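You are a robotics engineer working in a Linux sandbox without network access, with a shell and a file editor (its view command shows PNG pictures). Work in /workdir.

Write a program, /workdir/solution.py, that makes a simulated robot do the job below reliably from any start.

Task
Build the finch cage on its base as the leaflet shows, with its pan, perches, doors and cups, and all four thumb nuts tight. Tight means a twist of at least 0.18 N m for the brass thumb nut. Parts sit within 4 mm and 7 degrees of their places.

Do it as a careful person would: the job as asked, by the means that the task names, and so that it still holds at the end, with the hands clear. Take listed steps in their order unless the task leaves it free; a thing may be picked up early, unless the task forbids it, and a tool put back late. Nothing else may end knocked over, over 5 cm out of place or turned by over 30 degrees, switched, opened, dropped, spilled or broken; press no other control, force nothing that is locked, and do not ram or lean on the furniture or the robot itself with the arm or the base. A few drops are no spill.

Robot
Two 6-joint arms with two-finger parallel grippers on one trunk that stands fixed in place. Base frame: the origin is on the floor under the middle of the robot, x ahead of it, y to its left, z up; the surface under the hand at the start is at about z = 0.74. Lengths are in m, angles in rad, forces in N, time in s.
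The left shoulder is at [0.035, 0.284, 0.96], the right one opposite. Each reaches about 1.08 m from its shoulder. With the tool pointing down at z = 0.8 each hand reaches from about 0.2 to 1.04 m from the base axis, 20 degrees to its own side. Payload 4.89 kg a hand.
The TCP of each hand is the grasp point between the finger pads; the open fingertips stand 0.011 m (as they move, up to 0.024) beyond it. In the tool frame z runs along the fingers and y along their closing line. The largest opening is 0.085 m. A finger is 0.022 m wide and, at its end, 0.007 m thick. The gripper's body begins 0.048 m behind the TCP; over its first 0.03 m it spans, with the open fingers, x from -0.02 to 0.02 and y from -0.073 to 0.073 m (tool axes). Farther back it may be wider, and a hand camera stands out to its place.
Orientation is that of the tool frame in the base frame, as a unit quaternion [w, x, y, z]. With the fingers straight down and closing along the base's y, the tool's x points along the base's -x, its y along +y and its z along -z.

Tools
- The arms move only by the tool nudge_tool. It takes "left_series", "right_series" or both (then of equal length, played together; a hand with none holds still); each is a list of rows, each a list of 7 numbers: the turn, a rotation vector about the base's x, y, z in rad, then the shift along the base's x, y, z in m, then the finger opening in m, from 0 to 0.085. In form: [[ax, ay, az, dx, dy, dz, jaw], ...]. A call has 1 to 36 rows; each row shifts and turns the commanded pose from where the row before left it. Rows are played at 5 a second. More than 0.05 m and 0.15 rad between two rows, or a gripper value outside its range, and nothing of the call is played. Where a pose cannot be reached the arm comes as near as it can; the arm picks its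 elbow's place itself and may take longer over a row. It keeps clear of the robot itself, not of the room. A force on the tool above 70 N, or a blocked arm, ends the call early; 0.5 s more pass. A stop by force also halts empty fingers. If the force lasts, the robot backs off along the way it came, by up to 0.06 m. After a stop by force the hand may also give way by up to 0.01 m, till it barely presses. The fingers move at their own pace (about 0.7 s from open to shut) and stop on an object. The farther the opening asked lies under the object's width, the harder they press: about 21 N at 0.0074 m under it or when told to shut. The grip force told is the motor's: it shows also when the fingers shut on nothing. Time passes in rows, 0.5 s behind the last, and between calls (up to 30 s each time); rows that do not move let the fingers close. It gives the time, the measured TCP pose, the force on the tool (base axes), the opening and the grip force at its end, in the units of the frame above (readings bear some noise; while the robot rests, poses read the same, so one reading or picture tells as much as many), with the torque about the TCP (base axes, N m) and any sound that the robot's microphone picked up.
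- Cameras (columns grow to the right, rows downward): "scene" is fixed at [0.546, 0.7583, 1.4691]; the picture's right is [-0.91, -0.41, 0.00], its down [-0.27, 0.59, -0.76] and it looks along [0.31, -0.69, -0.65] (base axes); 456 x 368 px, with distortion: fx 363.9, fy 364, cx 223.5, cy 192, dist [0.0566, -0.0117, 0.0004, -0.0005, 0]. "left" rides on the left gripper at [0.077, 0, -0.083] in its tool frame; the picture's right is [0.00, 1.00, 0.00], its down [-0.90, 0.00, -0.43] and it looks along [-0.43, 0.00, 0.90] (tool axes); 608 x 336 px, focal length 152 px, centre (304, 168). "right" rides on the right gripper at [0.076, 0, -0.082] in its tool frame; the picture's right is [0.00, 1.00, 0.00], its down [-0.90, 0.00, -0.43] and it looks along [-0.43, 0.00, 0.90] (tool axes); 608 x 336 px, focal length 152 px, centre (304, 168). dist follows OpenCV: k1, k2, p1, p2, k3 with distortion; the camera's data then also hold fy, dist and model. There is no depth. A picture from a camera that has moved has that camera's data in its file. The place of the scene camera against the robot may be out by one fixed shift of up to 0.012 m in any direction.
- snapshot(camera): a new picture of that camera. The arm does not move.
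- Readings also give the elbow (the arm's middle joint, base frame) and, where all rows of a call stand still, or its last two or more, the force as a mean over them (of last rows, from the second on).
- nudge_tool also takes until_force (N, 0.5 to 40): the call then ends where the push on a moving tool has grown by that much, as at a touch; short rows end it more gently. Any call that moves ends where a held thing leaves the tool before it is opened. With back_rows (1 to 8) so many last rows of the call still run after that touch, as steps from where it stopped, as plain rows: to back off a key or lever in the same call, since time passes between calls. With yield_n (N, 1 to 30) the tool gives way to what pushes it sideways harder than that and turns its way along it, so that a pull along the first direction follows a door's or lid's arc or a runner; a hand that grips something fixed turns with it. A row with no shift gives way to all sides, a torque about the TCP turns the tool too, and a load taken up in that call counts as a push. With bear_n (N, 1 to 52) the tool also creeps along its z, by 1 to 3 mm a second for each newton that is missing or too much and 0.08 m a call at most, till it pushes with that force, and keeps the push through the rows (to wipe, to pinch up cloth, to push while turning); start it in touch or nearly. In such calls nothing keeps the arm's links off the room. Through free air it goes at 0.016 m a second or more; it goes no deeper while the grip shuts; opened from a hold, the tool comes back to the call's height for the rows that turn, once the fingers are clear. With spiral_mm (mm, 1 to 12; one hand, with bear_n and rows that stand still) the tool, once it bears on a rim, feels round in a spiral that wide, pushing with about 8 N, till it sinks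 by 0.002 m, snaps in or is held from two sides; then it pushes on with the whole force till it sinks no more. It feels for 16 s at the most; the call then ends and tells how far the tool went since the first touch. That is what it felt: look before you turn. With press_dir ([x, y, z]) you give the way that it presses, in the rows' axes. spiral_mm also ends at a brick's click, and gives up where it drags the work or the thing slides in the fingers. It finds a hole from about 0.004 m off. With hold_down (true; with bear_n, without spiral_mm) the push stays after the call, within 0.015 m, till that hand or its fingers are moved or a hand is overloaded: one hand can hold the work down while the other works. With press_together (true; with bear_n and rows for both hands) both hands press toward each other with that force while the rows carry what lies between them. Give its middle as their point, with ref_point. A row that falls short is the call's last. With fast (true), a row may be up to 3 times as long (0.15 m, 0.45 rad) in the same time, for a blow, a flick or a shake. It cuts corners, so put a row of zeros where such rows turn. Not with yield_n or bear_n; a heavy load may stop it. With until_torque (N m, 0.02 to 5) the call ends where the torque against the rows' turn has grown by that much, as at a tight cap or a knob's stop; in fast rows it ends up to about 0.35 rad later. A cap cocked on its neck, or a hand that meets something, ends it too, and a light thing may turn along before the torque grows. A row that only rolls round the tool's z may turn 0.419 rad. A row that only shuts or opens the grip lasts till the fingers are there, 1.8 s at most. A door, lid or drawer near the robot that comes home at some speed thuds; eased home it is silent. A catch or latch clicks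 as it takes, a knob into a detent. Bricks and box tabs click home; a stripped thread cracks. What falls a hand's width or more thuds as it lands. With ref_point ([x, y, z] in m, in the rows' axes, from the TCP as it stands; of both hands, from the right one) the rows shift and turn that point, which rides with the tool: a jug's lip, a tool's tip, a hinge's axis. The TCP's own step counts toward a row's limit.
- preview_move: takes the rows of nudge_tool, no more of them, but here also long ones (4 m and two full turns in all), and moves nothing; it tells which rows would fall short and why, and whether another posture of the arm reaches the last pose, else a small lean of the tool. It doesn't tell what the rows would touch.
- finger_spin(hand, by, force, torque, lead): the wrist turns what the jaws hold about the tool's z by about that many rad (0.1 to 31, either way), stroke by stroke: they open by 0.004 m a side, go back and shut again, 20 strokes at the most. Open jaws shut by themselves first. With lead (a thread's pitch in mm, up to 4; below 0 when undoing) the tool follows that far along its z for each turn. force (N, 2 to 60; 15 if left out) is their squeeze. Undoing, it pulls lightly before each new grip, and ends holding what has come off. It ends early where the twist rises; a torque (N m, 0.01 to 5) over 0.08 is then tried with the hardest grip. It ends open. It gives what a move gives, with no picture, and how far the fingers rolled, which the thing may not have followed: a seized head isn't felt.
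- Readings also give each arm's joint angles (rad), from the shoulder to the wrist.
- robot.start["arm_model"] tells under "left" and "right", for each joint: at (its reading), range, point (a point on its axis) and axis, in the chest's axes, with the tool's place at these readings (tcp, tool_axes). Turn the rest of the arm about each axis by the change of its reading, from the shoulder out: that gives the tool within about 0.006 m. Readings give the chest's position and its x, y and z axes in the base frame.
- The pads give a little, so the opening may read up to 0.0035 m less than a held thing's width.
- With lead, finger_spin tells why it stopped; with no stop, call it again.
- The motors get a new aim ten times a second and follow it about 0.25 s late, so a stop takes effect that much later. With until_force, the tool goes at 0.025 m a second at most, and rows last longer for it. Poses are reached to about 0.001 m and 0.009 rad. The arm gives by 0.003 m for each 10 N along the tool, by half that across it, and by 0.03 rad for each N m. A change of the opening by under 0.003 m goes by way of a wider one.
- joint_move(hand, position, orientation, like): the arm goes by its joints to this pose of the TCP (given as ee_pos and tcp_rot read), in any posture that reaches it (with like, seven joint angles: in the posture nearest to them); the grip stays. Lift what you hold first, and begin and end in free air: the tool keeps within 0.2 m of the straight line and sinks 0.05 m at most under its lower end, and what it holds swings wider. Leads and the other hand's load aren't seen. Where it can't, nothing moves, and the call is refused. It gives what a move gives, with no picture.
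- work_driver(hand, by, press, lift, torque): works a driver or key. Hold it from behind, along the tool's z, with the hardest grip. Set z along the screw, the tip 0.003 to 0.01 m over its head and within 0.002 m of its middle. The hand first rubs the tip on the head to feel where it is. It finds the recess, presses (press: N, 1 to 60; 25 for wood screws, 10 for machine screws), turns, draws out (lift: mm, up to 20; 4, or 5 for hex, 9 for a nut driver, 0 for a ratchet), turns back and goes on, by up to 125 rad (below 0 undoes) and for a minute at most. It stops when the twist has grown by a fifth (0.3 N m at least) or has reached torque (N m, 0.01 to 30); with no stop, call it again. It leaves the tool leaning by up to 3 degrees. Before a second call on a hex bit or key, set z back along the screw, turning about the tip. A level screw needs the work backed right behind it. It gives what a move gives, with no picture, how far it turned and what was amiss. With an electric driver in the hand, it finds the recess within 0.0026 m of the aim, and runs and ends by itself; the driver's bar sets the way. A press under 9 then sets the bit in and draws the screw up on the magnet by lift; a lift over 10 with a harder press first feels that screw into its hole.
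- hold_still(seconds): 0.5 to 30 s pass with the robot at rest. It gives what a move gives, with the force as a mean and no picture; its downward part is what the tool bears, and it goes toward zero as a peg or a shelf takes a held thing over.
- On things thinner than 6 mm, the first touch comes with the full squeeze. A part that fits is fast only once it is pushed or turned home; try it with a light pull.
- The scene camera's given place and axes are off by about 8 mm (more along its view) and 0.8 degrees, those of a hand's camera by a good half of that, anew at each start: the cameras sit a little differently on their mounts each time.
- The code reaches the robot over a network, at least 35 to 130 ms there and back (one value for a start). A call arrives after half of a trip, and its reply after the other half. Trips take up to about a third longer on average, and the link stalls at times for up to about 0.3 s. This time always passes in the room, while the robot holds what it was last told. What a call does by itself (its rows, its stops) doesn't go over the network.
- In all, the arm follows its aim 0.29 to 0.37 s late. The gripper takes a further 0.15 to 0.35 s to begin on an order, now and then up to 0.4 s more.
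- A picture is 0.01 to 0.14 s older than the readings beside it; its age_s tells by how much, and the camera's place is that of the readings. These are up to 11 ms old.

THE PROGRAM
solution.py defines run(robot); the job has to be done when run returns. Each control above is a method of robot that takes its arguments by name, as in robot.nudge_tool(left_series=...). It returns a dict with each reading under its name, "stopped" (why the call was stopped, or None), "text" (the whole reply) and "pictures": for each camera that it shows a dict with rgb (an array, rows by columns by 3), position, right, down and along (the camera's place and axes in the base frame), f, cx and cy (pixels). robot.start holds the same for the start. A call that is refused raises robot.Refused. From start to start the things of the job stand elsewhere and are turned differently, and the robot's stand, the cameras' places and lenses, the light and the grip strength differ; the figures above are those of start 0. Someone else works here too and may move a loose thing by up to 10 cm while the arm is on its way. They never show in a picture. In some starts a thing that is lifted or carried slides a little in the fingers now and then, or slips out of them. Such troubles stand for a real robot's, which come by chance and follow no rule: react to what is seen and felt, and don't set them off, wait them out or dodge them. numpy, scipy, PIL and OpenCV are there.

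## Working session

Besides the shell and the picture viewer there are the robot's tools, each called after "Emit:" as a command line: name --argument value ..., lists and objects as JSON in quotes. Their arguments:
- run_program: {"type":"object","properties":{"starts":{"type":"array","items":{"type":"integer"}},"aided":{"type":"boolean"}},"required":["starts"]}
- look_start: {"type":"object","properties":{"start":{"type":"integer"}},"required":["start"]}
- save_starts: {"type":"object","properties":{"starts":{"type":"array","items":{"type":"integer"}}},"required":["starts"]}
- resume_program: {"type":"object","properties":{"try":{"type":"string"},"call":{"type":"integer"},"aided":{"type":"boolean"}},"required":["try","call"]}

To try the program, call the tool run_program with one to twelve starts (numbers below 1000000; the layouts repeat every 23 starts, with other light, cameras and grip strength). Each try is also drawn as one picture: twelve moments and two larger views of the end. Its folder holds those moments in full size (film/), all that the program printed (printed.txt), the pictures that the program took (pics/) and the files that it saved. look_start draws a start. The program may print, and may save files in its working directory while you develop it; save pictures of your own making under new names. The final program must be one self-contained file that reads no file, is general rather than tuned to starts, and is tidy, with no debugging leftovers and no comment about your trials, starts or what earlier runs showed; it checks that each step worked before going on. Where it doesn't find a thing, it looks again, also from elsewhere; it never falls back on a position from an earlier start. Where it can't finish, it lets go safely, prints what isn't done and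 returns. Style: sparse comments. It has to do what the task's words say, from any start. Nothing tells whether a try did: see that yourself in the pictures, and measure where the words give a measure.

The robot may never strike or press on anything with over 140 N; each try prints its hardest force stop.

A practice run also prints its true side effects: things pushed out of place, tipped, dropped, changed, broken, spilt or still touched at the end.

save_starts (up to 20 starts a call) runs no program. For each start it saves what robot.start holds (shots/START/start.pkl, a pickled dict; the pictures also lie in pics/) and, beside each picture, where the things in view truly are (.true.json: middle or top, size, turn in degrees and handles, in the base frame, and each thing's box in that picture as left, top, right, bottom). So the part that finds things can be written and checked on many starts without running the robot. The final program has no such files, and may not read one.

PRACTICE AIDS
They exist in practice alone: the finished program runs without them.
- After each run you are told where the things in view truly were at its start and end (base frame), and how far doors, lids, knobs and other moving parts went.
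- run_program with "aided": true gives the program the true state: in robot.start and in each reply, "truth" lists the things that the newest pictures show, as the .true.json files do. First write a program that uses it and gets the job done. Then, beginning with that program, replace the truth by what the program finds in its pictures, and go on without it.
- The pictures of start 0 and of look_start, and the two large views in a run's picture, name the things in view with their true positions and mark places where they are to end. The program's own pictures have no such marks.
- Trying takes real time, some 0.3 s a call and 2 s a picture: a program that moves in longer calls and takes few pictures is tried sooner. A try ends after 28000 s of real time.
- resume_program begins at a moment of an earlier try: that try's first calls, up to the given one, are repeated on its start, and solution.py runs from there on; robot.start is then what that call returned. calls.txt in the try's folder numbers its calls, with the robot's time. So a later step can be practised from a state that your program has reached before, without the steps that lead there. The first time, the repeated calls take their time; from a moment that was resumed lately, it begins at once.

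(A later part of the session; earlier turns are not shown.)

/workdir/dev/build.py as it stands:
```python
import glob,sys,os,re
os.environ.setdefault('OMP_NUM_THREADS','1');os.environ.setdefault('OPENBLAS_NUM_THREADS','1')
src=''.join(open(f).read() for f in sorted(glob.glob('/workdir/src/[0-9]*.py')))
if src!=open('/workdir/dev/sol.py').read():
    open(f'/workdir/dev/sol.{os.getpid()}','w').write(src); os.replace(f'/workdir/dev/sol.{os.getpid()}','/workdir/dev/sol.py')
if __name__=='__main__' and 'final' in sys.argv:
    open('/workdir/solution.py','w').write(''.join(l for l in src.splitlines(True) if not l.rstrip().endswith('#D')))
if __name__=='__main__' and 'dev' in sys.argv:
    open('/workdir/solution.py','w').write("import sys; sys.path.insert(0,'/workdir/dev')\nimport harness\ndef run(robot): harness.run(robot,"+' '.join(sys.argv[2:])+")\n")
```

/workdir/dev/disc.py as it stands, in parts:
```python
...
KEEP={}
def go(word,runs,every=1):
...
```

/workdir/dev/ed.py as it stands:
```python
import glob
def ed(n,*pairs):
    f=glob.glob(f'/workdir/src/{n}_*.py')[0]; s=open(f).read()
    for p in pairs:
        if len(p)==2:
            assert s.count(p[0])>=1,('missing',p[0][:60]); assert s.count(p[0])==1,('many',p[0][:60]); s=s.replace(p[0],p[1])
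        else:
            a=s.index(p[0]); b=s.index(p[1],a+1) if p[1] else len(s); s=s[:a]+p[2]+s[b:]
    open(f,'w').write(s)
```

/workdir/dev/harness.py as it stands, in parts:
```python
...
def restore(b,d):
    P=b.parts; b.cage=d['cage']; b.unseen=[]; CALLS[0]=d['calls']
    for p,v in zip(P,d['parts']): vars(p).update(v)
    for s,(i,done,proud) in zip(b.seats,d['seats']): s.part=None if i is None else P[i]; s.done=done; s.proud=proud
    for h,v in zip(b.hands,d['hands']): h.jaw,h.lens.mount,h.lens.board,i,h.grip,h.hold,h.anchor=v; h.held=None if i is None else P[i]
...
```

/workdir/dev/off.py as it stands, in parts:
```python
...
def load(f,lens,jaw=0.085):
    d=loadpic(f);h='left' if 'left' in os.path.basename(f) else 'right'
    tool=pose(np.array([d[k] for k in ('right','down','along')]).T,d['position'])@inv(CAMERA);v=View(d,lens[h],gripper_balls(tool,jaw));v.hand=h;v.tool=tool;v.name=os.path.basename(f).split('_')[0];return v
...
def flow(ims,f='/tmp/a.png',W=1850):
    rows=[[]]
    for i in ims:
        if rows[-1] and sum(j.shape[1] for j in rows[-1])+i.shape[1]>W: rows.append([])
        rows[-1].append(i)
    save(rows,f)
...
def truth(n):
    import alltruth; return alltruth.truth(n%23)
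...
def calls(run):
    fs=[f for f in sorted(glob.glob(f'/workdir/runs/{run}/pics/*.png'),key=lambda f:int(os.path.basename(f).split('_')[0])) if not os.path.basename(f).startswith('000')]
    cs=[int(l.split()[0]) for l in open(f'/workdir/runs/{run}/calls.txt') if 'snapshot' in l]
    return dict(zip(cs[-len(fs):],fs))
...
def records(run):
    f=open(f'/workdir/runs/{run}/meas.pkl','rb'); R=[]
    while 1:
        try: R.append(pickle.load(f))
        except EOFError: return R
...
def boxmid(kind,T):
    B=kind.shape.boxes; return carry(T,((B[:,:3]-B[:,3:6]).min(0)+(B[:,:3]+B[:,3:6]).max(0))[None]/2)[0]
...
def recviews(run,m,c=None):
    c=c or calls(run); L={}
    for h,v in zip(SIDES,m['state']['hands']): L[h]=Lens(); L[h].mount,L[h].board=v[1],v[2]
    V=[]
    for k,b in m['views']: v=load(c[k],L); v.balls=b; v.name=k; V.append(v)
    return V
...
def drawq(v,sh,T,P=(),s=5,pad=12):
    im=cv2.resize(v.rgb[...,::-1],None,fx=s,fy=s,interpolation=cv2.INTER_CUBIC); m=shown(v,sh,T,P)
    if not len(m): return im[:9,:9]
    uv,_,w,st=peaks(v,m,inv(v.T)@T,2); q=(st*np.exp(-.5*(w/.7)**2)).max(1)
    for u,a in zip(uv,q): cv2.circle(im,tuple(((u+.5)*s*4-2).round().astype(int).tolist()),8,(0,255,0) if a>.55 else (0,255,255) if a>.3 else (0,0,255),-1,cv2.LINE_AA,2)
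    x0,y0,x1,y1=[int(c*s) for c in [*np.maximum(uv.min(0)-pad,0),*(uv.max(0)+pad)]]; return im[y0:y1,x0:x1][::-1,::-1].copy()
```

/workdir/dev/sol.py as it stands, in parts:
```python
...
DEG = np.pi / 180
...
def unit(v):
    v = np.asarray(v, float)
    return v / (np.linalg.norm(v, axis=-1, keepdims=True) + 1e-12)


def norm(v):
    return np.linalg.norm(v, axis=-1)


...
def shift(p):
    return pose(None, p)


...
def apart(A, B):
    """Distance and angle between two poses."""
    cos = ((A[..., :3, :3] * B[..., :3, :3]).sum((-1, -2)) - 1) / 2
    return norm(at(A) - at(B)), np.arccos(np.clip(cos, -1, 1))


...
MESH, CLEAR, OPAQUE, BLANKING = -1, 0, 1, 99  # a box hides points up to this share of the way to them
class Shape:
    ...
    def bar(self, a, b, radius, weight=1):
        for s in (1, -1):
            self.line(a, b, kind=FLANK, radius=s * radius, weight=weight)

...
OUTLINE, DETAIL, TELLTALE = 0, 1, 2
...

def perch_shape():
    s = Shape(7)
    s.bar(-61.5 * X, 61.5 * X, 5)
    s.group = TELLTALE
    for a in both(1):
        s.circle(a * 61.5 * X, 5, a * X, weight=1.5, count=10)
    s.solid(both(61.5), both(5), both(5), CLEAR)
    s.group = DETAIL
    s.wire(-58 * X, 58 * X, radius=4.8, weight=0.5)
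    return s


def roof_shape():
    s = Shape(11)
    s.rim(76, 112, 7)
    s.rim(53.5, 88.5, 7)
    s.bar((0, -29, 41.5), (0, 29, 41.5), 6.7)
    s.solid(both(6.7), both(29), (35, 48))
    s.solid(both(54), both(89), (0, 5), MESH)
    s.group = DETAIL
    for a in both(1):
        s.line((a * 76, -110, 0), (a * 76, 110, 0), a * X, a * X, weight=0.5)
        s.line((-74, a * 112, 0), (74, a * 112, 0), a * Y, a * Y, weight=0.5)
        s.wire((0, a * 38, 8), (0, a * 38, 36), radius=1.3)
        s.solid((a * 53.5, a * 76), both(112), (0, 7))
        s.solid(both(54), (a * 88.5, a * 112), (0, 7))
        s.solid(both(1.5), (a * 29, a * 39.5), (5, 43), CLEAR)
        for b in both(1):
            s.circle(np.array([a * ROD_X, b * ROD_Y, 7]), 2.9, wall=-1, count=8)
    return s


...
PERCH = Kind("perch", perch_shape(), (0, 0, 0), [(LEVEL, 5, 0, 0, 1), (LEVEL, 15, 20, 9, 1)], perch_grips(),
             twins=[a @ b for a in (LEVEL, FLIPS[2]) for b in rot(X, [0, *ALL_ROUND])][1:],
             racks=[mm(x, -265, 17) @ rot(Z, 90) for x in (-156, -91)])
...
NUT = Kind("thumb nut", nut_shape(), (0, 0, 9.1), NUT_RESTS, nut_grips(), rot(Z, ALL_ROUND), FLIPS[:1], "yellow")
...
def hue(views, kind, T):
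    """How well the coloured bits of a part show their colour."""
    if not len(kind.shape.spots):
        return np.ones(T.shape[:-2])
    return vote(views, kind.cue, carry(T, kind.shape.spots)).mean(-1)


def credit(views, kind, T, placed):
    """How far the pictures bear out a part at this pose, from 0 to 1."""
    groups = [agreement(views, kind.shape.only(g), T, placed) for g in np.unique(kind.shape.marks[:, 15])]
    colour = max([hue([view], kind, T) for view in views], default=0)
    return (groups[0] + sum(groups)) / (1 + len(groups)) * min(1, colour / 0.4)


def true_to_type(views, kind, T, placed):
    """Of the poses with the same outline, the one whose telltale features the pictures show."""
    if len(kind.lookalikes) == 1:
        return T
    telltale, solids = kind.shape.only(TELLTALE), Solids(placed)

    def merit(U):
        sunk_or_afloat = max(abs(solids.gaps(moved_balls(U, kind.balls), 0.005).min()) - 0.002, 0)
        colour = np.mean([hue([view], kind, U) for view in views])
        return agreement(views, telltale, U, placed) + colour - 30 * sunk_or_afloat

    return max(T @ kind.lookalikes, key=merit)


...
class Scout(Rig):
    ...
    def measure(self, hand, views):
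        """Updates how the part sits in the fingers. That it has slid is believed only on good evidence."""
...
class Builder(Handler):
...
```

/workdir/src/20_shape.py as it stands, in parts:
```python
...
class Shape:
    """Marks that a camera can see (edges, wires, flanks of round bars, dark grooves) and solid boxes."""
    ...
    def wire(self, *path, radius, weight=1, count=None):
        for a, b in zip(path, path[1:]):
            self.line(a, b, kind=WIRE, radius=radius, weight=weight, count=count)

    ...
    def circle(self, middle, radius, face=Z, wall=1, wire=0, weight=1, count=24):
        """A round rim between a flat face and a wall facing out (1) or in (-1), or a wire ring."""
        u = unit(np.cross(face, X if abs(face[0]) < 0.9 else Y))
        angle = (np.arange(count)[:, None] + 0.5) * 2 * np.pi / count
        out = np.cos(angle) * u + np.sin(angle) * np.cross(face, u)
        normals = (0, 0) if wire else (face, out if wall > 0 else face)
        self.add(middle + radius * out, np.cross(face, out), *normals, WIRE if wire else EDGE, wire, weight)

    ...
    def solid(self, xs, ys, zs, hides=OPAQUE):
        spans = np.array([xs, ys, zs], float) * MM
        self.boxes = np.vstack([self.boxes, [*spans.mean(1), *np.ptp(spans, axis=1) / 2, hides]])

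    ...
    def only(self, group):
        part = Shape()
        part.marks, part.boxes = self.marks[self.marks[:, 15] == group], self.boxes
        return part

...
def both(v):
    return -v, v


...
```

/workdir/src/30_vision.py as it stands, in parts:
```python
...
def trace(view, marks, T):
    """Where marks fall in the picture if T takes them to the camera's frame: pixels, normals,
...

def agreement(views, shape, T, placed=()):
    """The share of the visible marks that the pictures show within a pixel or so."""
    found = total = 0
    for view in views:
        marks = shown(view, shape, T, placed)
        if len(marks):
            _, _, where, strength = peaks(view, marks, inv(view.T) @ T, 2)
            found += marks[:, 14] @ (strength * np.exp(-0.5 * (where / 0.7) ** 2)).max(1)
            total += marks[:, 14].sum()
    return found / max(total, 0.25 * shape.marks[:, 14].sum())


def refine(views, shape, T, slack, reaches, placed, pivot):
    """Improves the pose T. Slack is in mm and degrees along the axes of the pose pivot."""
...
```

View /tmp/a.png

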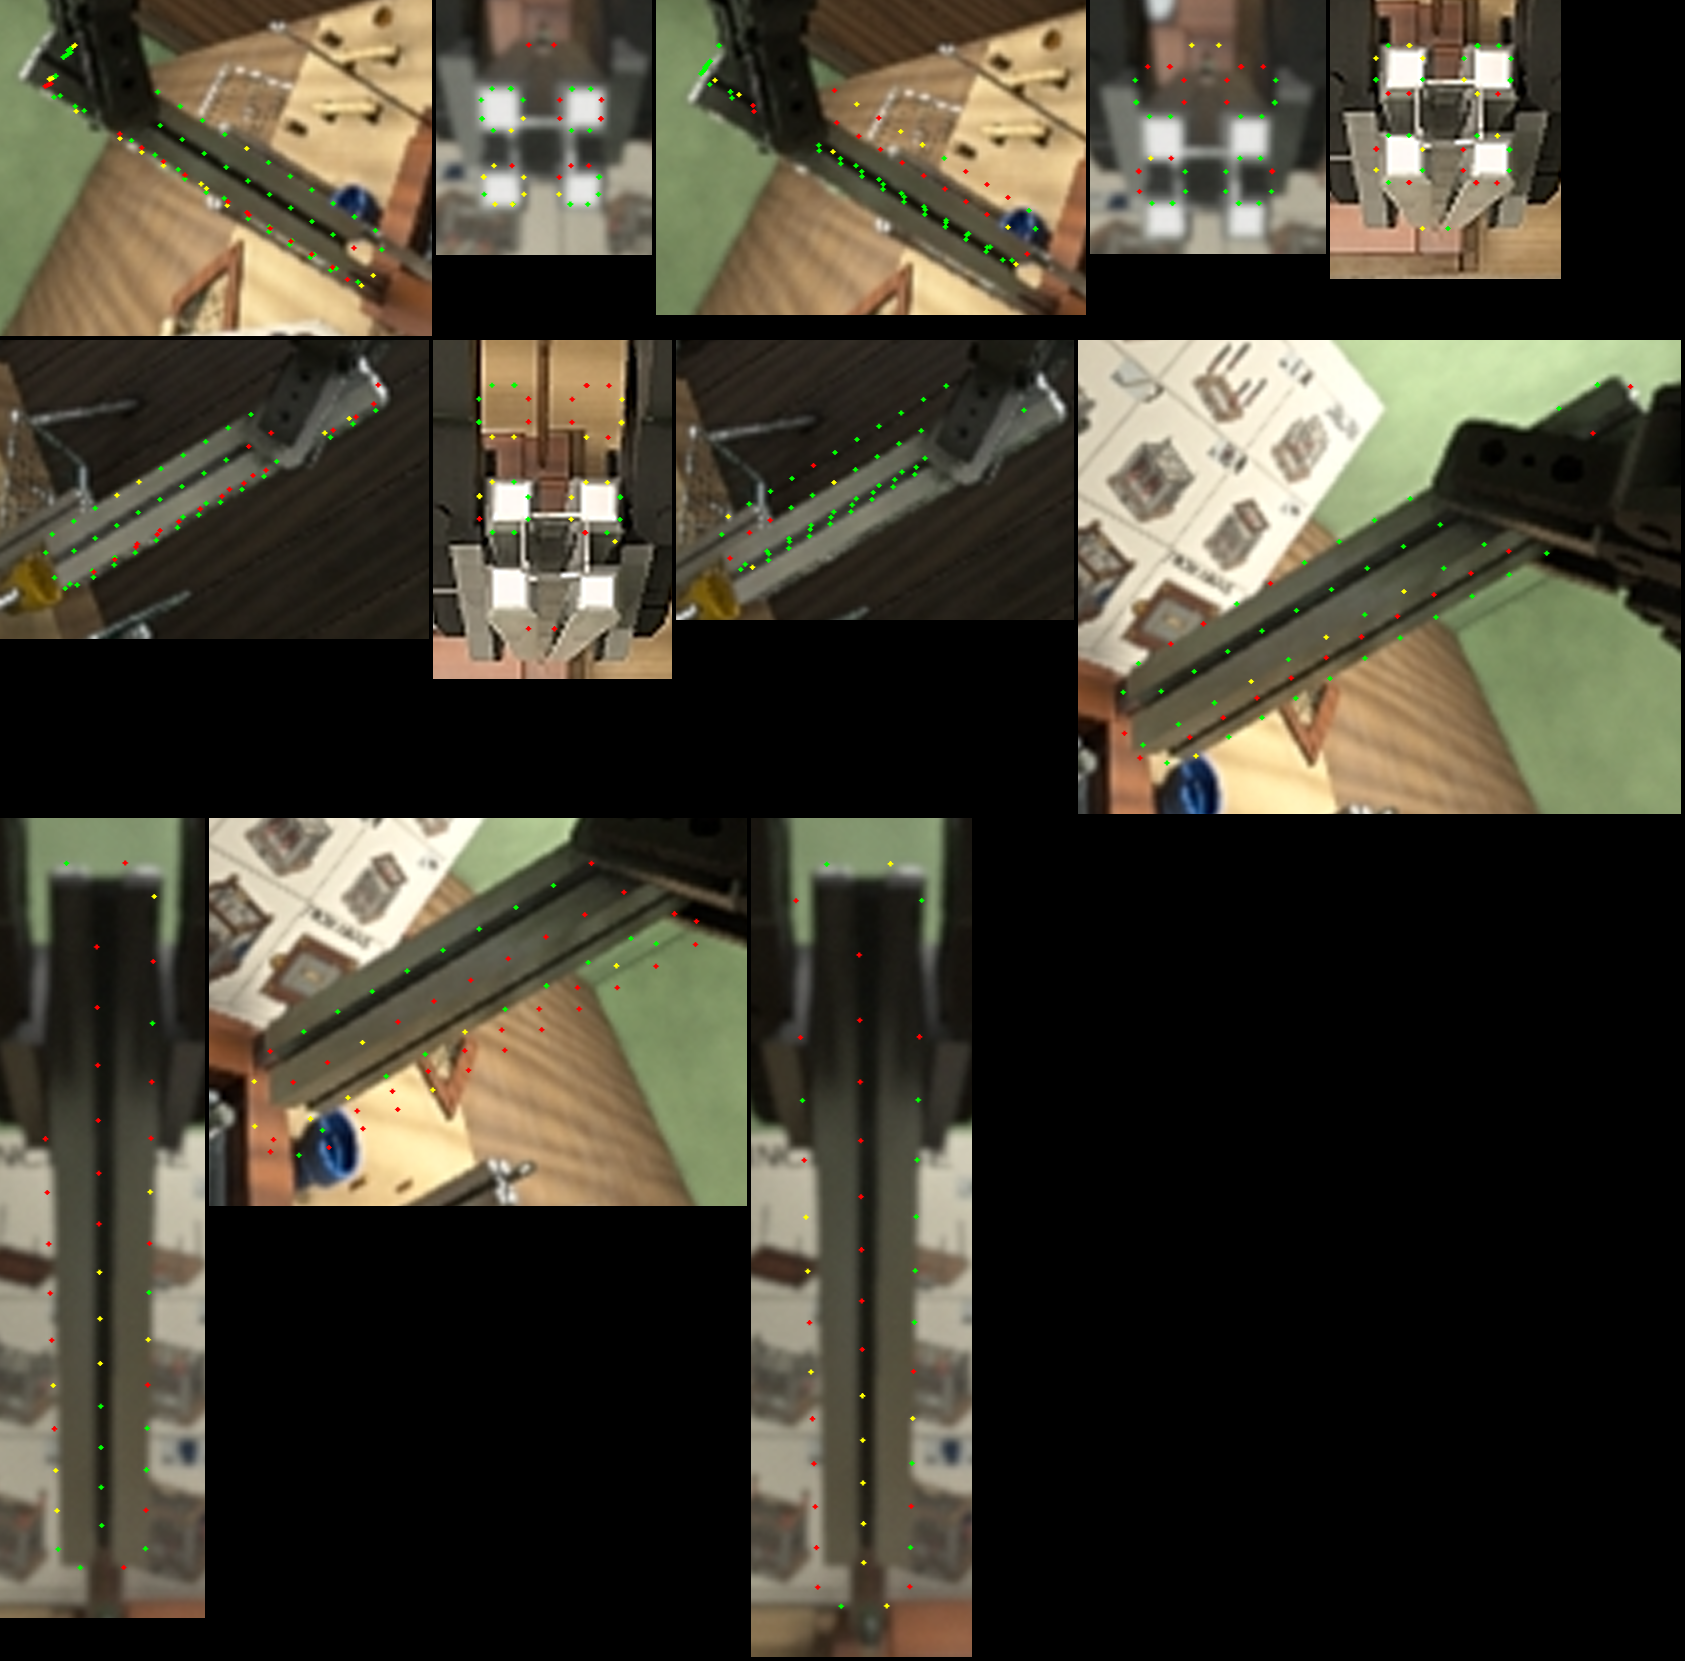

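```bash
cd /workdir/dev; python3 disc.py door end perch > /tmp/disc_old.txt & 
cd /workdir/dev; sleep 3; python3 - <<'E'
from ed import ed
ed(30,("""    seen = trace(view, shape.marks, inv(view.T) @ T)[3]
""","""    to_eye = unit(at(inv(T) @ view.T) - shape.marks[:, :3])
    slant = np.minimum(*((shape.marks[:, k:k + 3] * to_eye).sum(1) for k in (6, 9)))
    seen = trace(view, shape.marks, inv(view.T) @ T)[3] & ~((0 < slant) & (slant < GRAZING))
"""),("CONTRAST = 0.035\n","CONTRAST, GRAZING = 0.035, 0.25\n"))
ed(40,("(*both(3), *both(9.8))","(*both(4), *both(9.9))"),("3.5 * a * v","4 * a * v"))
E
python3 disc.py post door end perch; wait; cat /tmp/disc_old.txt
```

```text
post  t8:134 0.59/0.49  t8:156 0.56/0.33  t8:177 0.49/0.36  t8:198 0.45/0.36  10:153 0.76/0.41  10:175 0.77/0.52  10:196 0.49/0.34  10:217 0.44/0.36  10:223 0.41/0.35  18:88 0.64/0.40  18:93 0.58/0.42  18:98 0.73/0.39  18:103 0.69/0.48  18:126 0.62/0.38  18:147 0.49/0.37  18:169 0.60/0.46  20:88 0.63/0.51  20:110 0.66/0.46  20:131 0.54/0.36  20:152 0.68/0.36  25:158 0.47/0.43  25:203 0.73/0.66  25:205 0.69/0.61  25:214 0.59/0.46  25:219 0.63/0.54  25:224 0.65/0.54  25:230 0.64/0.44  25:305 0.46/0.31  25:327 0.37/0.27  34:87 0.62/0.52  34:108 0.56/0.38  34:130 0.51/0.38  34:151 0.65/0.37  38:188 0.69/0.51  38:195 0.68/0.39  38:216 0.52/0.37  38:237 0.63/0.35
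door  t8:406 0.62/0.50  t8:408 0.60/0.46  t8:417 0.59/0.46  t8:439 0.52/0.50!  t8:441 0.56/0.54!  t8:450 0.43/0.36  10:399 0.47/0.51!  10:401 0.56/0.49  10:410 0.62/0.53  10:431 0.56/0.47  10:433 0.57/0.45  10:442 0.62/0.47  18:323 0.67/0.56  18:325 0.62/0.49  18:334 0.64/0.48  18:365 0.47/0.47!  18:367 0.60/0.53  18:376 0.63/0.47  20:313 0.58/0.50  20:315 0.60/0.46  20:324 0.58/0.48  20:346 0.15/0.14!  20:349 0.52/0.51!  20:358 0.60/0.54  25:514 0.46/0.45!  25:517 0.49/0.44  25:526 0.60/0.55  25:547 0.25/0.44!  25:549 0.45/0.44!  25:558 0.52/0.56!  25:575 0.60/0.53  25:596 0.00/0.55!  34:318 0.68/0.53  34:320 0.67/0.49  34:329 0.60/0.57  34:351 0.66/0.51  34:353 0.64/0.51  34:362 0.67/0.43
end  t8:263 0.71/0.53  t8:285 0.73/0.54  10:299 0.64/0.46  10:320 0.60/0.49  10:326 0.62/0.45  10:331 0.61/0.41  10:336 0.61/0.45  18:233 0.70/0.59  18:256 0.63/0.49  20:225 0.70/0.53  20:247 0.62/0.46  25:407 0.49/0.40  25:428 0.63/0.54  34:216 0.70/0.55  34:237 0.66/0.51
perch  t8:307 0.71/0.69!  t8:329 0.59/0.58!  10:357 0.50/0.62!  10:378 0.71/0.57  18:278 0.62/0.58  18:301 0.73/0.70!  20:268 0.69/0.70!  20:291 0.57/0.59!  25:466 0.60/0.61!  25:488 0.53/0.51!  34:258 0.60/0.62!  34:280 0.69/0.60
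door  t8:406 0.61/0.50  t8:408 0.60/0.46  t8:417 0.59/0.45  t8:439 0.52/0.50!  t8:441 0.57/0.53  t8:450 0.43/0.33  10:399 0.47/0.51!  10:401 0.56/0.50  10:410 0.62/0.50  10:431 0.56/0.49  10:433 0.57/0.46  10:442 0.62/0.47  18:323 0.67/0.56  18:325 0.61/0.48  18:334 0.63/0.48  18:365 0.47/0.47!  18:367 0.61/0.53  18:376 0.63/0.47  20:313 0.58/0.50  20:315 0.60/0.46  20:324 0.59/0.43  20:346 0.15/0.14!  20:349 0.56/0.52  20:358 0.60/0.54  25:514 0.48/0.46!  25:517 0.49/0.45  25:526 0.59/0.55  25:547 0.25/0.44!  25:549 0.45/0.44!  25:558 0.51/0.54!  25:575 0.52/0.53!  25:596 0.00/0.53!  34:318 0.68/0.53  34:320 0.67/0.45  34:329 0.63/0.56  34:351 0.65/0.49  34:353 0.63/0.50  34:362 0.66/0.42
end  t8:263 0.71/0.53  t8:285 0.73/0.54  10:299 0.64/0.46  10:320 0.60/0.49  10:326 0.62/0.45  10:331 0.61/0.41  10:336 0.61/0.45  18:233 0.70/0.59  18:256 0.63/0.49  20:225 0.70/0.53  20:247 0.62/0.46  25:407 0.49/0.40  25:428 0.63/0.54  34:216 0.70/0.55  34:237 0.66/0.51
perch  t8:307 0.72/0.70!  t8:329 0.59/0.58!  10:357 0.51/0.58!  10:378 0.70/0.58  18:278 0.62/0.58  18:301 0.73/0.70  20:268 0.69/0.70!  20:291 0.57/0.59!  25:466 0.60/0.61!  25:488 0.53/0.51!  34:258 0.60/0.62!  34:280 0.69/0.61
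```

```bash
cd /workdir/dev; python3 - <<'E'
from disc import *
go('perch',['022_start20','023_start25','023_start34'])
ims=[]
for k in (('20',268),('34',258),('25',466)):
    V,P,F,kind=KEEP[k]
    for sel in (lambda d:d<.0025,lambda d:d>.004):
        s,d,U=max([f for f in F if sel(f[1])],key=lambda f:f[0]); print(k,round(s,2),round(d*1e3,1),(at(U)-at(F[0][2]))*1e3,[round(float(agreement(V,kind.shape.only(g),U,P)),2) for g in range(3)])
        ims+=[drawq(v,kind.shape,U,P,3,8) for v in V]
flow(ims)
E
```

```text
perch  20:268 0.69/0.70!  20:291 0.57/0.59!  25:466 0.60/0.61!  25:488 0.53/0.51!  34:258 0.60/0.62!  34:280 0.69/0.60
('20', 268) 0.69 2.3 [-1.52  0.54  2.07] [0.77, 0.86, 0.37]
('20', 268) 0.7 8.0 [-8.43  0.45  1.92] [0.74, 0.81, 0.53]
('34', 258) 0.6 0.5 [0. 0. 0.] [0.61, 0.63, 0.56]
('34', 258) 0.62 9.1 [-2.7  -2.34 -8.73] [0.64, 0.67, 0.52]
('25', 466) 0.6 2.4 [-0.71  0.63  2.38] [0.62, 0.7, 0.46]
('25', 466) 0.61 8.3 [-7.81  0.55  2.38] [0.63, 0.69, 0.51]
```

View /tmp/a.png

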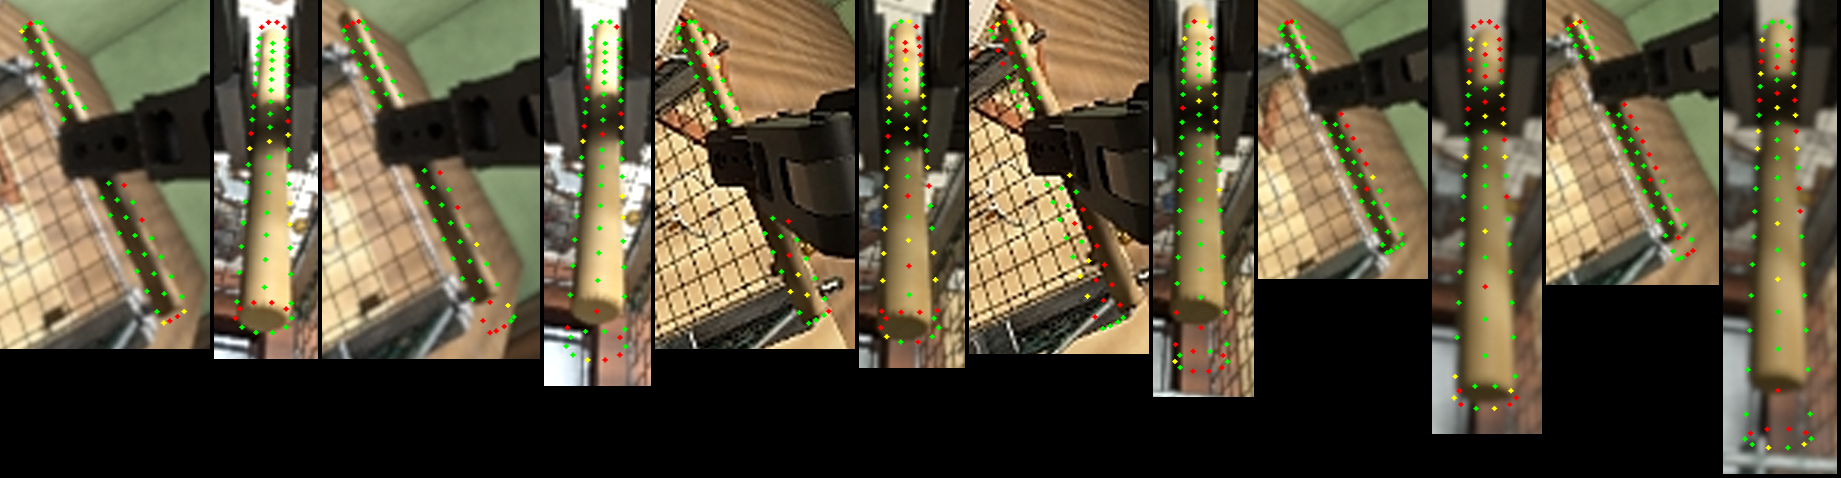

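```bash
cd /workdir/dev; python3 - <<'E'
from disc import *
print({t['name']:t.get('size') for t in truth(0)})
go('perch',['022_start8','022_start10','022_start18','022_start20','023_start25','023_start34'])
def mk(L,r):
    s = Shape(7); s.bar(-L * X, L * X, r); s.group = TELLTALE
    for a in both(1): s.circle(a * L * X, r, a * X, weight=1.5, count=10)
    s.solid(both(L), both(5), both(5), CLEAR); return s
for L,r in [(58,4.8),(59,4.8),(60,4.8),(60.5,4.8),(61,4.8),(61.5,4.8),(62.5,4.8),(60.5,4.6),(60.5,5),(60.5,5.2)]:
    sh=mk(L,r); S=[]
    for V,P,F,kind in KEEP.values():
        T=F[0][2]; T=refine(V,sh,T,[2,1,2,.1,1,1],(4,3,2,1.5),P,shift(at(T))); S.append([agreement(V,sh.only(g),T,P) for g in (0,2)])
    print(L,r,np.mean(S,0).round(3)*100,np.array(S)[:,1])
E
```

```text
{'blue water cup': [0.044, 0.044, 0.038], 'cage back': [0.188, 0.015, 0.138], 'cage front': [0.188, 0.024, 0.138], 'cage roof': [0.224, 0.152, 0.048], 'grooved post': [0.02, 0.02, 0.144], 'ringed cage end': [0.118, 0.049, 0.138], 'sliding mesh door': [0.06, 0.022, 0.06], 'wooden perch': [0.01, 0.01, 0.123], 'yellow seed cup': [0.044, 0.044, 0.038], 'zinc sand pan': [0.16, 0.146, 0.023]}
perch  t8:307 0.71/0.69!  t8:329 0.59/0.58!  10:357 0.50/0.62!  10:378 0.71/0.57  18:278 0.62/0.58  18:301 0.73/0.70!  20:268 0.69/0.70!  20:291 0.57/0.59!  25:466 0.60/0.61!  25:488 0.53/0.51!  34:258 0.60/0.62!  34:280 0.69/0.60
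58 4.8 [69.3 48.4] [0.4  0.47 0.35 0.52 0.34 0.56 0.47 0.61 0.5  0.42 0.67 0.49]
59 4.8 [71.4 54.9] [0.44 0.65 0.37 0.56 0.42 0.62 0.5  0.67 0.5  0.6  0.69 0.56]
60 4.8 [70.9 59.8] [0.57 0.66 0.38 0.73 0.59 0.52 0.5  0.66 0.52 0.69 0.72 0.63]
60.5 4.8 [71.3 62.1] [0.62 0.64 0.38 0.76 0.64 0.57 0.5  0.69 0.5  0.7  0.73 0.7 ]
61 4.8 [71.2 61.3] [0.65 0.6  0.39 0.76 0.7  0.59 0.47 0.7  0.44 0.68 0.68 0.71]
61.5 4.8 [71.  59.5] [0.64 0.56 0.32 0.67 0.64 0.6  0.46 0.69 0.57 0.7  0.67 0.62]
62.5 4.8 [70.3 53.5] [0.6  0.55 0.54 0.61 0.51 0.59 0.44 0.46 0.51 0.61 0.58 0.43]
60.5 4.6 [68.6 62.5] [0.58 0.71 0.34 0.69 0.63 0.58 0.61 0.69 0.5  0.72 0.77 0.7 ]
60.5 5 [71.7 58.7] [0.62 0.59 0.41 0.72 0.65 0.54 0.45 0.63 0.42 0.63 0.68 0.71]
60.5 5.2 [69.1 56.9] [0.62 0.58 0.31 0.66 0.66 0.52 0.42 0.55 0.52 0.59 0.67 0.72]
```

```bash
cd /workdir/dev; python3 - <<'E'
from ed import ed
ed(40,("def perch_shape():","def roof_shape",'''def perch_shape():
    s = Shape(7)
    s.bar(-54 * X, 54 * X, 4.9)
    s.solid(both(61.5), both(5), both(5), CLEAR)
    s.spacing = 2
    for end in both(X):
        s.group = TELLTALE
        s.circle(60.8 * end, 4.8, end, weight=1.5, count=10)
        s.group = DETAIL
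        s.bar(54 * end, 60 * end, 4.9, weight=0.5)
        s.wire(53 * end, 59 * end, radius=4.8)
    return s


'''))
ed(30,("def agreement(views, shape, T, placed=()):\n    \"\"\"The share of the visible marks that the pictures show within a pixel or so.\"\"\"",
"def agreement(views, shape, T, placed=(), unseen=0):\n    \"\"\"The share of the visible marks that the pictures show within a pixel or so; near `unseen` if few are visible.\"\"\""),
("    return found / max(total, 0.25 * shape.marks[:, 14].sum())\n","    lacking = max(0.25 * shape.marks[:, 14].sum() - total, 0)\n    return (found + unseen * lacking) / (total + lacking)\n"))
ed(45,("    groups = [agreement(views, kind.shape.only(g)","def true_to_type",'''    outline = agreement(views, kind.shape.only(OUTLINE), T, placed)
    rest = [agreement(views, kind.shape.only(g), T, placed, 0.6 * outline) for g in np.unique(kind.shape.marks[:, 15])[1:]]
    colour = max([hue([view], kind, T) for view in views], default=0)
    return np.mean([outline, outline, *rest]) * min(1, colour / 0.4)


'''))
open('mstat.py','w').write('''# re-run measure on records
from off import *
import harness,sol
class R0:
    start=pickle.load(open('/workdir/shots/0/start.pkl','rb')); Refused=RuntimeError
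harness.QUIET=True; harness.F=open('/dev/null','w')
def setup(run,m,c):
    b=Builder(R0); harness.restore(b,m['state']); h=b.hands[['left','right'].index(m['hand'])]; h.T=m['T']; h.width=m['width']; V=recviews(run,m,c)
    for v in V: v.lens=b.hands[['left','right'].index(v.hand)].lens
    return b,h,V
def error(kind,T,truth):
    D=[t for t in truth if kind.name.split()[0] in t['name'].split() and t.get('centre')]
    if not D: return np.nan,np.nan
    t=min(D,key=lambda t:norm(t['centre']-boxmid(kind,T))); tilt=np.arccos(min(1,T[2,0] if kind is PERCH else T[2,2]))/DEG
    return norm(t['centre']-boxmid(kind,T)-[0,0,.001])*1e3,min(abs(tilt-t['tilt']),abs(180-tilt-t['tilt']))
if __name__=='__main__':
  out=[]
  for run in sys.argv[2:]:
    c=calls(run); seen={}
    for m in records(run):
        b,h,V=setup(run,m,c); kind=h.held.kind; k=(b.parts.index(h.held),h.name); seen[k]=seen.get(k,0)+1
        if len(V)<2 or seen[k]>3 or kind is NUT: continue
        F=[]; f0=sol.fit
        def f(*a): F.append(f0(*a)); return F[-1]
        sol.fit=f; b.measure(h,V); sol.fit=f0
        riv=max(F[1:],key=lambda x:x[0]); d,a=apart(riv[1]@kind.middle,h.T@h.anchor@kind.middle)
        out.append((run[-2:],m['call'],kind.name,F[0][0],*error(kind,F[0][1],m['truth']),riv[0],*error(kind,riv[1],m['truth']),d*1e3,a/DEG,*error(kind,h.T@h.grip,m['truth'])))
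  pickle.dump(out,open(sys.argv[1],'wb'))
''')
E
python3 -c "import build"; python3 mstat.py /tmp/m1.pkl 022_start8 022_start10 022_start18 023_start38 & python3 mstat.py /tmp/m2.pkl 022_start20 023_start25 023_start34;  python3 disc.py perch; wait
cat > mrep.py <<'E'
import pickle,numpy as np
O=pickle.load(open('/tmp/m1.pkl','rb'))+pickle.load(open('/tmp/m2.pkl','rb'))
for k in dict.fromkeys(o[2] for o in O):
    A=np.array([o[3:] for o in O if o[2]==k]); print(k,len(A),'snug',np.nanmedian(A[:,:3],0).round(2),'rival',np.nanmedian(A[:,3:6],0).round(2))
for o in O:
    if max(o[4],o[7],o[11])>2.6 or max(o[5],o[8])>3: print(*o[:3],'snug %.2f e%.1f/%.0f rival %.2f e%.1f/%.0f d%.1f/%.0f'%o[3:11],'gain %.2f'%(o[6]-o[3]),'final e%.1f/%.0f'%o[11:])
E
python3 mrep.py
```

```text
perch  t8:307 0.68/0.66!  t8:329 0.59/0.55  10:357 0.52/0.60!  10:378 0.74/0.65  18:278 0.63/0.56  18:301 0.72/0.65  20:268 0.74/0.66  20:291 0.62/0.57  25:466 0.58/0.59!  25:488 0.56/0.49  34:258 0.62/0.62!  34:280 0.72/0.60
pan 7 snug [0.69 1.18 0.24] rival [0.7  0.92 0.24]
post 35 snug [0.65 0.73 0.42] rival [0.66 1.18 0.39]
back 8 snug [0.62 0.86 0.41] rival [0.62 1.17 0.36]
front 8 snug [0.59 0.66 1.04] rival [0.6  0.83 0.85]
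end 14 snug [0.61 1.71 0.51] rival [0.67 1.12 0.47]
perch 12 snug [0.53 1.32 0.27] rival [0.65 1.21 0.23]
door 38 snug [0.55 1.34 0.67] rival [0.59 1.35 0.76]
roof 6 snug [0.66 0.89 0.43] rival [0.69 1.15 0.52]
yellow cup 4 snug [0.68 1.36 0.36] rival [0.7  1.32 1.58]
blue cup 4 snug [0.6  1.26 0.68] rival [0.63 1.56 2.1 ]
t8 329 perch snug 0.59 e1.4/1 rival 0.63 e2.9/0 d2.0/1 gain 0.04 final e1.4/1
t8 450 door snug 0.38 e2.0/1 rival 0.41 e1.9/6 d1.5/7 gain 0.03 final e2.0/1
10 153 post snug 0.76 e0.4/0 rival 0.76 e8.5/0 d8.8/0 gain 0.00 final e0.4/0
10 175 post snug 0.68 e0.4/0 rival 0.71 e3.0/0 d3.0/1 gain 0.03 final e0.4/0
10 320 end snug 0.45 e3.5/1 rival 0.61 e0.9/0 d5.1/1 gain 0.16 final e0.9/0
10 326 end snug 0.44 e4.4/1 rival 0.58 e1.1/1 d4.5/2 gain 0.14 final e1.1/1
10 331 end snug 0.45 e4.1/1 rival 0.60 e1.4/1 d4.5/2 gain 0.15 final e1.4/1
10 357 perch snug 0.50 e5.9/10 rival 0.70 e1.2/1 d6.6/11 gain 0.20 final e1.2/1
10 399 door snug 0.57 e2.1/1 rival 0.57 e2.7/1 d0.9/2 gain 0.01 final e2.1/1
10 442 door snug 0.50 e3.0/2 rival 0.60 e0.7/2 d2.6/0 gain 0.10 final e0.7/2
18 126 post snug 0.56 e0.6/0 rival 0.59 e11.4/0 d11.3/1 gain 0.02 final e0.6/0
18 334 door snug 0.61 e0.7/2 rival 0.55 e2.4/4 d1.9/6 gain -0.07 final e0.7/2
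18 567 yellow cup snug 0.60 e1.3/0 rival 0.62 e10.9/11 d11.5/16 gain 0.02 final e1.3/0
20 324 door snug 0.45 e1.4/0 rival 0.52 e4.0/7 d3.6/7 gain 0.07 final e1.4/0
20 349 door snug 0.38 e1.2/0 rival 0.59 e3.1/3 d1.6/6 gain 0.21 final e3.1/3
20 358 door snug 0.51 e0.8/1 rival 0.58 e4.2/2 d4.6/3 gain 0.07 final e0.8/1
25 158 post snug 0.53 e2.9/1 rival 0.55 e2.7/1 d0.9/1 gain 0.02 final e2.9/1
25 203 post snug 0.61 e5.4/1 rival 0.68 e2.3/2 d3.2/1 gain 0.06 final e5.4/1
25 205 post snug 0.60 e5.6/0 rival 0.66 e4.0/1 d3.5/0 gain 0.06 final e5.6/0
25 214 post snug 0.37 e5.3/0 rival 0.47 e4.5/4 d6.6/5 gain 0.10 final e5.3/0
25 219 post snug 0.44 e5.3/1 rival 0.54 e10.5/1 d14.9/6 gain 0.10 final e5.3/1
25 224 post snug 0.40 e5.6/1 rival 0.54 e2.0/1 d7.3/0 gain 0.13 final e2.0/1
25 428 end snug 0.51 e4.2/2 rival 0.63 e1.1/0 d5.6/2 gain 0.12 final e1.1/0
25 466 perch snug 0.47 e0.7/0 rival 0.60 e13.0/0 d12.8/1 gain 0.13 final e0.7/0
25 547 door snug 0.42 e4.7/4 rival 0.50 e1.7/1 d3.6/9 gain 0.08 final e4.7/4
25 549 door snug 0.42 e4.8/4 rival 0.55 e1.8/0 d3.6/9 gain 0.13 final e4.8/4
25 558 door snug 0.47 e4.8/12 rival 0.59 e3.4/5 d6.8/7 gain 0.12 final e4.8/12
25 575 door snug 0.31 e5.4/1 rival 0.51 e3.5/1 d2.6/3 gain 0.20 final e3.6/1
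25 596 door snug 0.31 e5.9/4 rival 0.54 e1.5/8 d8.1/16 gain 0.23 final e1.5/8
25 829 blue cup snug 0.58 e1.7/1 rival 0.63 e4.7/3 d4.7/7 gain 0.05 final e1.7/1
34 329 door snug 0.61 e0.6/0 rival 0.59 e0.9/5 d0.6/5 gain -0.02 final e0.6/0
```

```bash
cd /workdir/dev; awk '$1>=130 && $1<=155' ../runs/023_start25/log.txt | cut -c1-175; grep -h "leant\|touched" ../runs/02*/log.txt ../runs/018*/log.txt | cut -c1-200; grep -v ' mv ' ../runs/023_start38/log.txt | sed -n '/DROP/,$p' | cut -c1-150 | head -40
```

```text
130   mv 253s l 1  [41.6 167.0 334.5] e [0.0 0.0 0.0] 0.00 F [0.3 0.1 -0.3] w7.2 
130 TROUBLE the post slipped out of the fingers
130 == rear left post 253s cpu56 21:35
131   mv 255s l 6  [62.1 148.4 178.1] e [0.2 0.0 -0.3] 0.39 F [-0.9 -0.3 -0.1] w60.7 
133   mv 261s l 21  [6.3 167.9 161.6] e [0.1 0.3 -0.3] 0.19 F [-0.3 -0.1 -0.5] w60.7 
135   mv 264s l 10  [15.9 145.3 169.6] e [-0.8 -0.7 0.0] 0.27 F [-0.7 -0.1 -0.1] w60.7 
136 track post -
136 near 0.61[36,177,12]t90E[0,0,1] 0.49[7,192,10]t90E[-28,15,-1]
137   mv 270s l 15  [50.0 217.4 73.7] e [1.0 0.6 0.1] 0.23 F [-0.5 -0.3 -0.2] w60.7 
139   mv 273s l 10  [51.9 181.4 82.9] e [-0.1 -0.0 0.8] 0.32 F [-0.6 -0.1 -0.7] w60.7 
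140 track post 0.65[36,177,10]t90E[0,0,-1]
140 near 0.67[37,177,10]t91E[2,0,-2] 0.53[98,338,72]t0E[92,51,-1]
140 pick post left 6.48 at[16.3 0.0 25.0] z[-1.0 0.0 0.0] skew0 open34 world z[-0.0 -0.0 -1.0] x[-0.9 0.5 -0.0]
141   mv 279s l 9  [-6.3 200.4 75.4] e [-0.7 0.1 -0.4] 0.31 F [0.9 0.6 -0.5] w33.6 
142 confirm 0.65 True 0.72[36,177,10]t90E[0,0,-1]
143   mv 282s l 10 uf4 [-5.8 198.8 35.0] e [0.2 -0.1 9.2] 0.39 F [-0.7 0.1 1.2] w33.6 F!
144   mv 283s l 5  [-6.2 200.7 75.6] e [0.1 0.3 0.2] 0.16 F [-0.6 -0.3 -0.5] w33.6 
144 TROUBLE the fingers did not get hold of the post
144 == rear left post 283s cpu62 21:36
145   mv 287s l 11  [60.4 207.3 71.6] e [0.3 -0.5 -0.1] 0.37 F [-0.6 -0.1 -0.1] w59.5 
147   mv 289s l 8  [51.6 182.3 80.4] e [-0.6 0.7 0.3] 0.26 F [0.4 0.5 0.7] w59.5 
148 track post 0.67[36,176,10]t90E[0,-1,-1]
148 near 0.70[38,177,10]t91E[2,-1,-1] 0.49[-6,197,10]t90E[-41,20,-1]
148 pick post right 2.78 at[18.6 0.0 101.7] z[-0.9 0.0 -0.5] skew0 open34 world z[0.5 -0.2 -0.8] x[0.7 -0.4 0.5]
149   mv 295s l 15  [-239.2 430.5 309.0] e [0.2 -0.2 0.0] 0.37 F [-0.2 -0.1 -0.3] w59.5 
150   mv 301s r 27  [-16.2 196.3 69.9] e [-0.8 -0.3 -0.2] 0.28 F [0.4 0.5 -0.1] w34.2 
151 confirm 0.79 True 0.51[38,177,10]t91E[2,-1,-1]
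152   mv 304s r 11 uf4 [10.9 188.5 28.6] e [0.9 -0.2 0.9] 0.17 F [-0.7 1.1 2.3] w34.2  NOTE the right forearm leant on something, up to 14 N
153   mv 306s r 1  [10.6 188.4 29.0] e [-0.3 -0.1 0.4] 0.25 F [-0.2 -1.7 4.5] w20.2 
154   mv 308s r 5  [10.9 187.9 68.1] e [0.3 -0.5 -0.9] 0.25 F [0.5 0.0 -1.2] w20.2 
154 put rear right post right tool z [-0.0 0.9 -0.5] x [0.0 -0.5 -0.9]
155   mv 314s r 23  [65.6 -119.5 313.5] e [0.6 0.3 -0.4] 0.37 F [-0.8 -0.6 -1.2] w20.2 
152   mv 304s r 11 uf4 [10.9 188.5 28.6] e [0.9 -0.2 0.9] 0.17 F [-0.7 1.1 2.3] w34.2  NOTE the right forearm leant on something, up to 14 N
432   mv 813s r 2  [-116.3 -47.1 137.2] e [-12.0 -0.8 9.3] 3.45 F [0.3 -0.9 0.1] w14.1 STOP stopped in row 2 (right hand): the arm was blocked (forearm on something outside); the commanded pose is now
433   mv 817s r 26 uf2.5 [-122.1 -47.6 133.9] e [-17.8 -1.3 27.0] 2.16 F [-0.2 0.0 0.2] w14.1 STOP stopped in row 12 (right hand): the arm was blocked (forearm on something outside); the commanded pos
437   mv 820s r 4 uf3 [-134.2 -47.4 136.4] e [-12.0 1.5 16.6] 7.32 F [-0.3 -0.1 0.1] w14.1 STOP stopped in row 3 (right hand): the arm was blocked (forearm on something outside); the commanded pose is
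438   mv 822s r 2  [-142.7 -47.3 132.9] e [-20.5 1.6 13.0] 4.81 F [0.2 -0.4 -0.7] w14.1 STOP stopped in row 2 (right hand): the arm was blocked; the commanded pose is now the measured one NOTE the rig
439   mv 826s r 31 uf2.5 [-136.9 -49.1 117.5] e [-14.7 -0.2 18.7] 2.76 F [-4.1 -1.7 -2.2] w14.1 STOP stopped in row 16 (right hand): the arm was blocked (forearm on something outside); the commanded p
440   mv 827s r 1  [-136.7 -48.8 117.8] e [0.2 0.3 -3.0] 0.14 F [-0.2 0.4 -0.7] w14.1  NOTE the right forearm leant on something, up to 48 N NOTE stops so far: 5
443   mv 829s r 4 uf3 [-136.6 -48.0 115.9] e [-14.3 -3.9 -4.6] 3.12 F [0.8 -0.5 0.5] w14.1 STOP stopped in row 3 (right hand): the arm was blocked (forearm on something outside); the commanded pose is
444   mv 830s r 1  [-147.5 -47.3 114.1] e [-25.2 -3.2 -6.5] 3.12 F [-0.1 0.5 0.2] w14.1 STOP stopped in row 1 (right hand): the arm was blocked (forearm on something outside); the commanded pose is no
449   mv 835s r 5 uf3 [-139.7 -45.9 120.8] e [-21.1 0.6 1.2] 2.69 F [-5.0 -2.1 -2.6] w14.1 STOP stopped in row 4 (right hand): the arm was blocked (forearm on something outside); the commanded pose is
450   mv 836s r 2  [-140.0 -45.3 119.6] e [-21.4 1.2 0.0] 2.69 F [0.8 0.3 -0.4] w14.1 STOP stopped in row 2 (right hand): the arm was blocked (forearm on something outside); the commanded pose is now 
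451   mv 837s r 24 uf2.5 [-139.8 -43.9 116.7] e [-21.2 2.6 18.1] 2.77 F [0.1 0.0 0.0] w14.1 STOP stopped in row 4 (right hand): the arm was blocked (forearm on something outside); the commanded pose i
452   mv 838s r 1  [-139.4 -43.7 116.8] e [0.4 0.2 -3.8] 0.20 F [0.9 0.0 0.6] w14.1  NOTE the right forearm leant on something, up to 56 N NOTE stops so far: 10
455   mv 840s r 5 uf3 [-139.3 -43.0 116.6] e [-22.1 1.9 -2.6] 2.96 F [0.3 0.7 -0.4] w14.1 STOP stopped in row 3 (right hand): the arm was blocked (forearm on something outside); the commanded pose is 
456   mv 842s r 2  [-149.4 -42.6 113.8] e [-32.2 2.3 -5.5] 3.11 F [0.4 0.0 -0.3] w14.1 STOP stopped in row 2 (right hand): the arm was blocked (forearm on something outside); the commanded pose is now
468   mv 854s r 3  [-115.6 -43.2 133.7] e [-13.0 0.2 12.8] 3.74 F [0.1 0.1 0.4] w14.1 STOP stopped in row 3 (right hand): the arm was blocked (forearm on something outside); the commanded pose is now 
469   mv 858s r 28 uf2.5 [-121.9 -43.6 130.4] e [-19.3 -0.2 30.5] 2.66 F [-0.2 -1.1 -0.1] w14.1 STOP stopped in row 12 (right hand): the arm was blocked (forearm on something outside); the commanded p
473   mv 862s r 3 uf3 [-132.6 -44.8 135.5] e [-13.4 3.2 12.9] 7.27 F [0.0 -0.4 -0.5] w14.1 STOP stopped in row 3 (right hand): the arm was blocked (forearm on something outside); the commanded pose is
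474   mv 864s r 2  [-140.4 -44.9 134.5] e [-21.2 3.1 11.9] 5.16 F [-0.5 0.3 0.3] w14.1 STOP stopped in row 2 (right hand): the arm was blocked (forearm on something outside); the commanded pose is now
475   mv 868s r 31 uf2.5 [-144.8 -45.4 119.1] e [-25.6 2.6 17.4] 3.07 F [-0.3 -0.3 -0.7] w14.1 STOP stopped in row 16 (right hand): the arm was blocked (forearm on something outside); the commanded po
479   mv 872s r 2  [-130.2 -43.7 130.1] e [-18.3 1.3 -3.1] 0.35 F [0.4 0.1 -0.6] w14.1 STOP stopped in row 2 (right hand): the arm was blocked (forearm on something outside); the commanded pose is now
83 DROP post 6 15
85 TROUBLE the post slipped out of the fingers
85 == rear left post 169s cpu48 21:33
91 track post -
91 near 0.55[67,133,72]t0E[17,2,0] 0.52[95,327,72]t0E[89,40,0]
95 track post 0.32[67,133,72]t0E[17,3,0]
95 near 0.47[59,109,72]t0E[9,-22,0] 0.36[37,64,32]t95E[-13,-66,-40]
140 tour 0.52[98,255,72]t0E[93,-32,0] 0.50[179,355,10]t90E[173,68,-62] 0.50[94,332,72]t0E[89,44,0] 0.46[69,111,72]t0E[19,-19,0]
145 track post 0.47[99,256,72]t0E[93,-32,0]
145 near 0.49[47,160,72]t0E[-4,29,0] 0.48[104,222,72]t0E[54,92,0]
149 track post 0.57[181,355,10]t90E[175,67,-62]
149 near 0.58[290,326,6]t75E[285,39,-66] 0.54[281,393,10]t83E[275,105,-62]
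153 track post 0.54[95,328,72]t0E[89,41,0]
153 near 0.64[116,247,72]t0E[111,-41,0] 0.56[107,357,72]t0E[101,70,0]
157 track post 0.38[116,248,72]t0E[110,-40,0]
157 near 0.51[112,222,72]t0E[61,92,0] 0.48[91,252,72]t0E[86,-36,0]
161 track post 0.43[109,225,72]t0E[58,95,0]
161 near 0.55[94,230,72]t0E[89,-58,0] 0.53[58,116,72]t0E[8,-14,0]
165 track post 0.48[98,256,72]t0E[93,-32,0]
165 near 0.47[117,288,35]t94E[112,1,-37] 0.46[99,247,72]t0E[94,-40,0]
165 pick post left 2.14 at[13.7 0.0 136.5] z[-0.5 0.0 -0.9] skew0 open34 world z[0.1 -0.5 -0.9] x[0.1 -0.9 0.5]
167 confirm 0.48 False 0.07[98,256,72]t0E[93,-32,0]
171 TROUBLE the fingers did not get hold of the post
171 == rear left post 352s cpu82 21:38
175 track post 0.46[96,256,72]t1E[91,-31,0]
175 near 0.55[95,260,72]t0E[90,-28,0] 0.48[75,185,72]t0E[24,54,0]
175 TROUBLE no hand can get at the post
175 == rear left post 364s cpu84 21:38
179 track post 0.73[5,287,72]t0E[-1,-1,0]
179 pick post left 1.11 at[3.5 0.0 119.7] z[-0.3 0.0 -0.9] skew0 open34 world z[0.3 -0.0 -0.9] x[-0.9 -0.0 -0.3]
181 confirm 0.73 True 0.79[5,287,72]t0E[-1,-1,0]
184 put rear left post left tool z [0.3 0.0 -0.9] x [-0.9 -0.0 -0.3]
188 inhand 2 0.72 [-0.2 -0.1 0.2 0.1 -0.3 -0.0]  0.72 [-0.9 -0.1 0.8 0.2 0.2 0.1] [65,100,285]t1E[0,0,-1]
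188 base 0.77 0.79 [0.4 -0.1 -0.0]
190 probe 0 19.67 [65,100,243]t0E[0,0,-1]
192 left 107.83
195 inhand 2 0.75 [-0.0 -0.1 0.3 -0.0 -0.0 0.0]  0.74 [-0.1 -0.1 0.5 0.0 0.0 0.0] [66,100,267]t0E[0,0,0]
195 base 0.78 0.81 [0.1 -0.3 -0.0]
197 probe 1 18.58 [64,100,244]t0E[0,0,-1]
198 left -0.28
```

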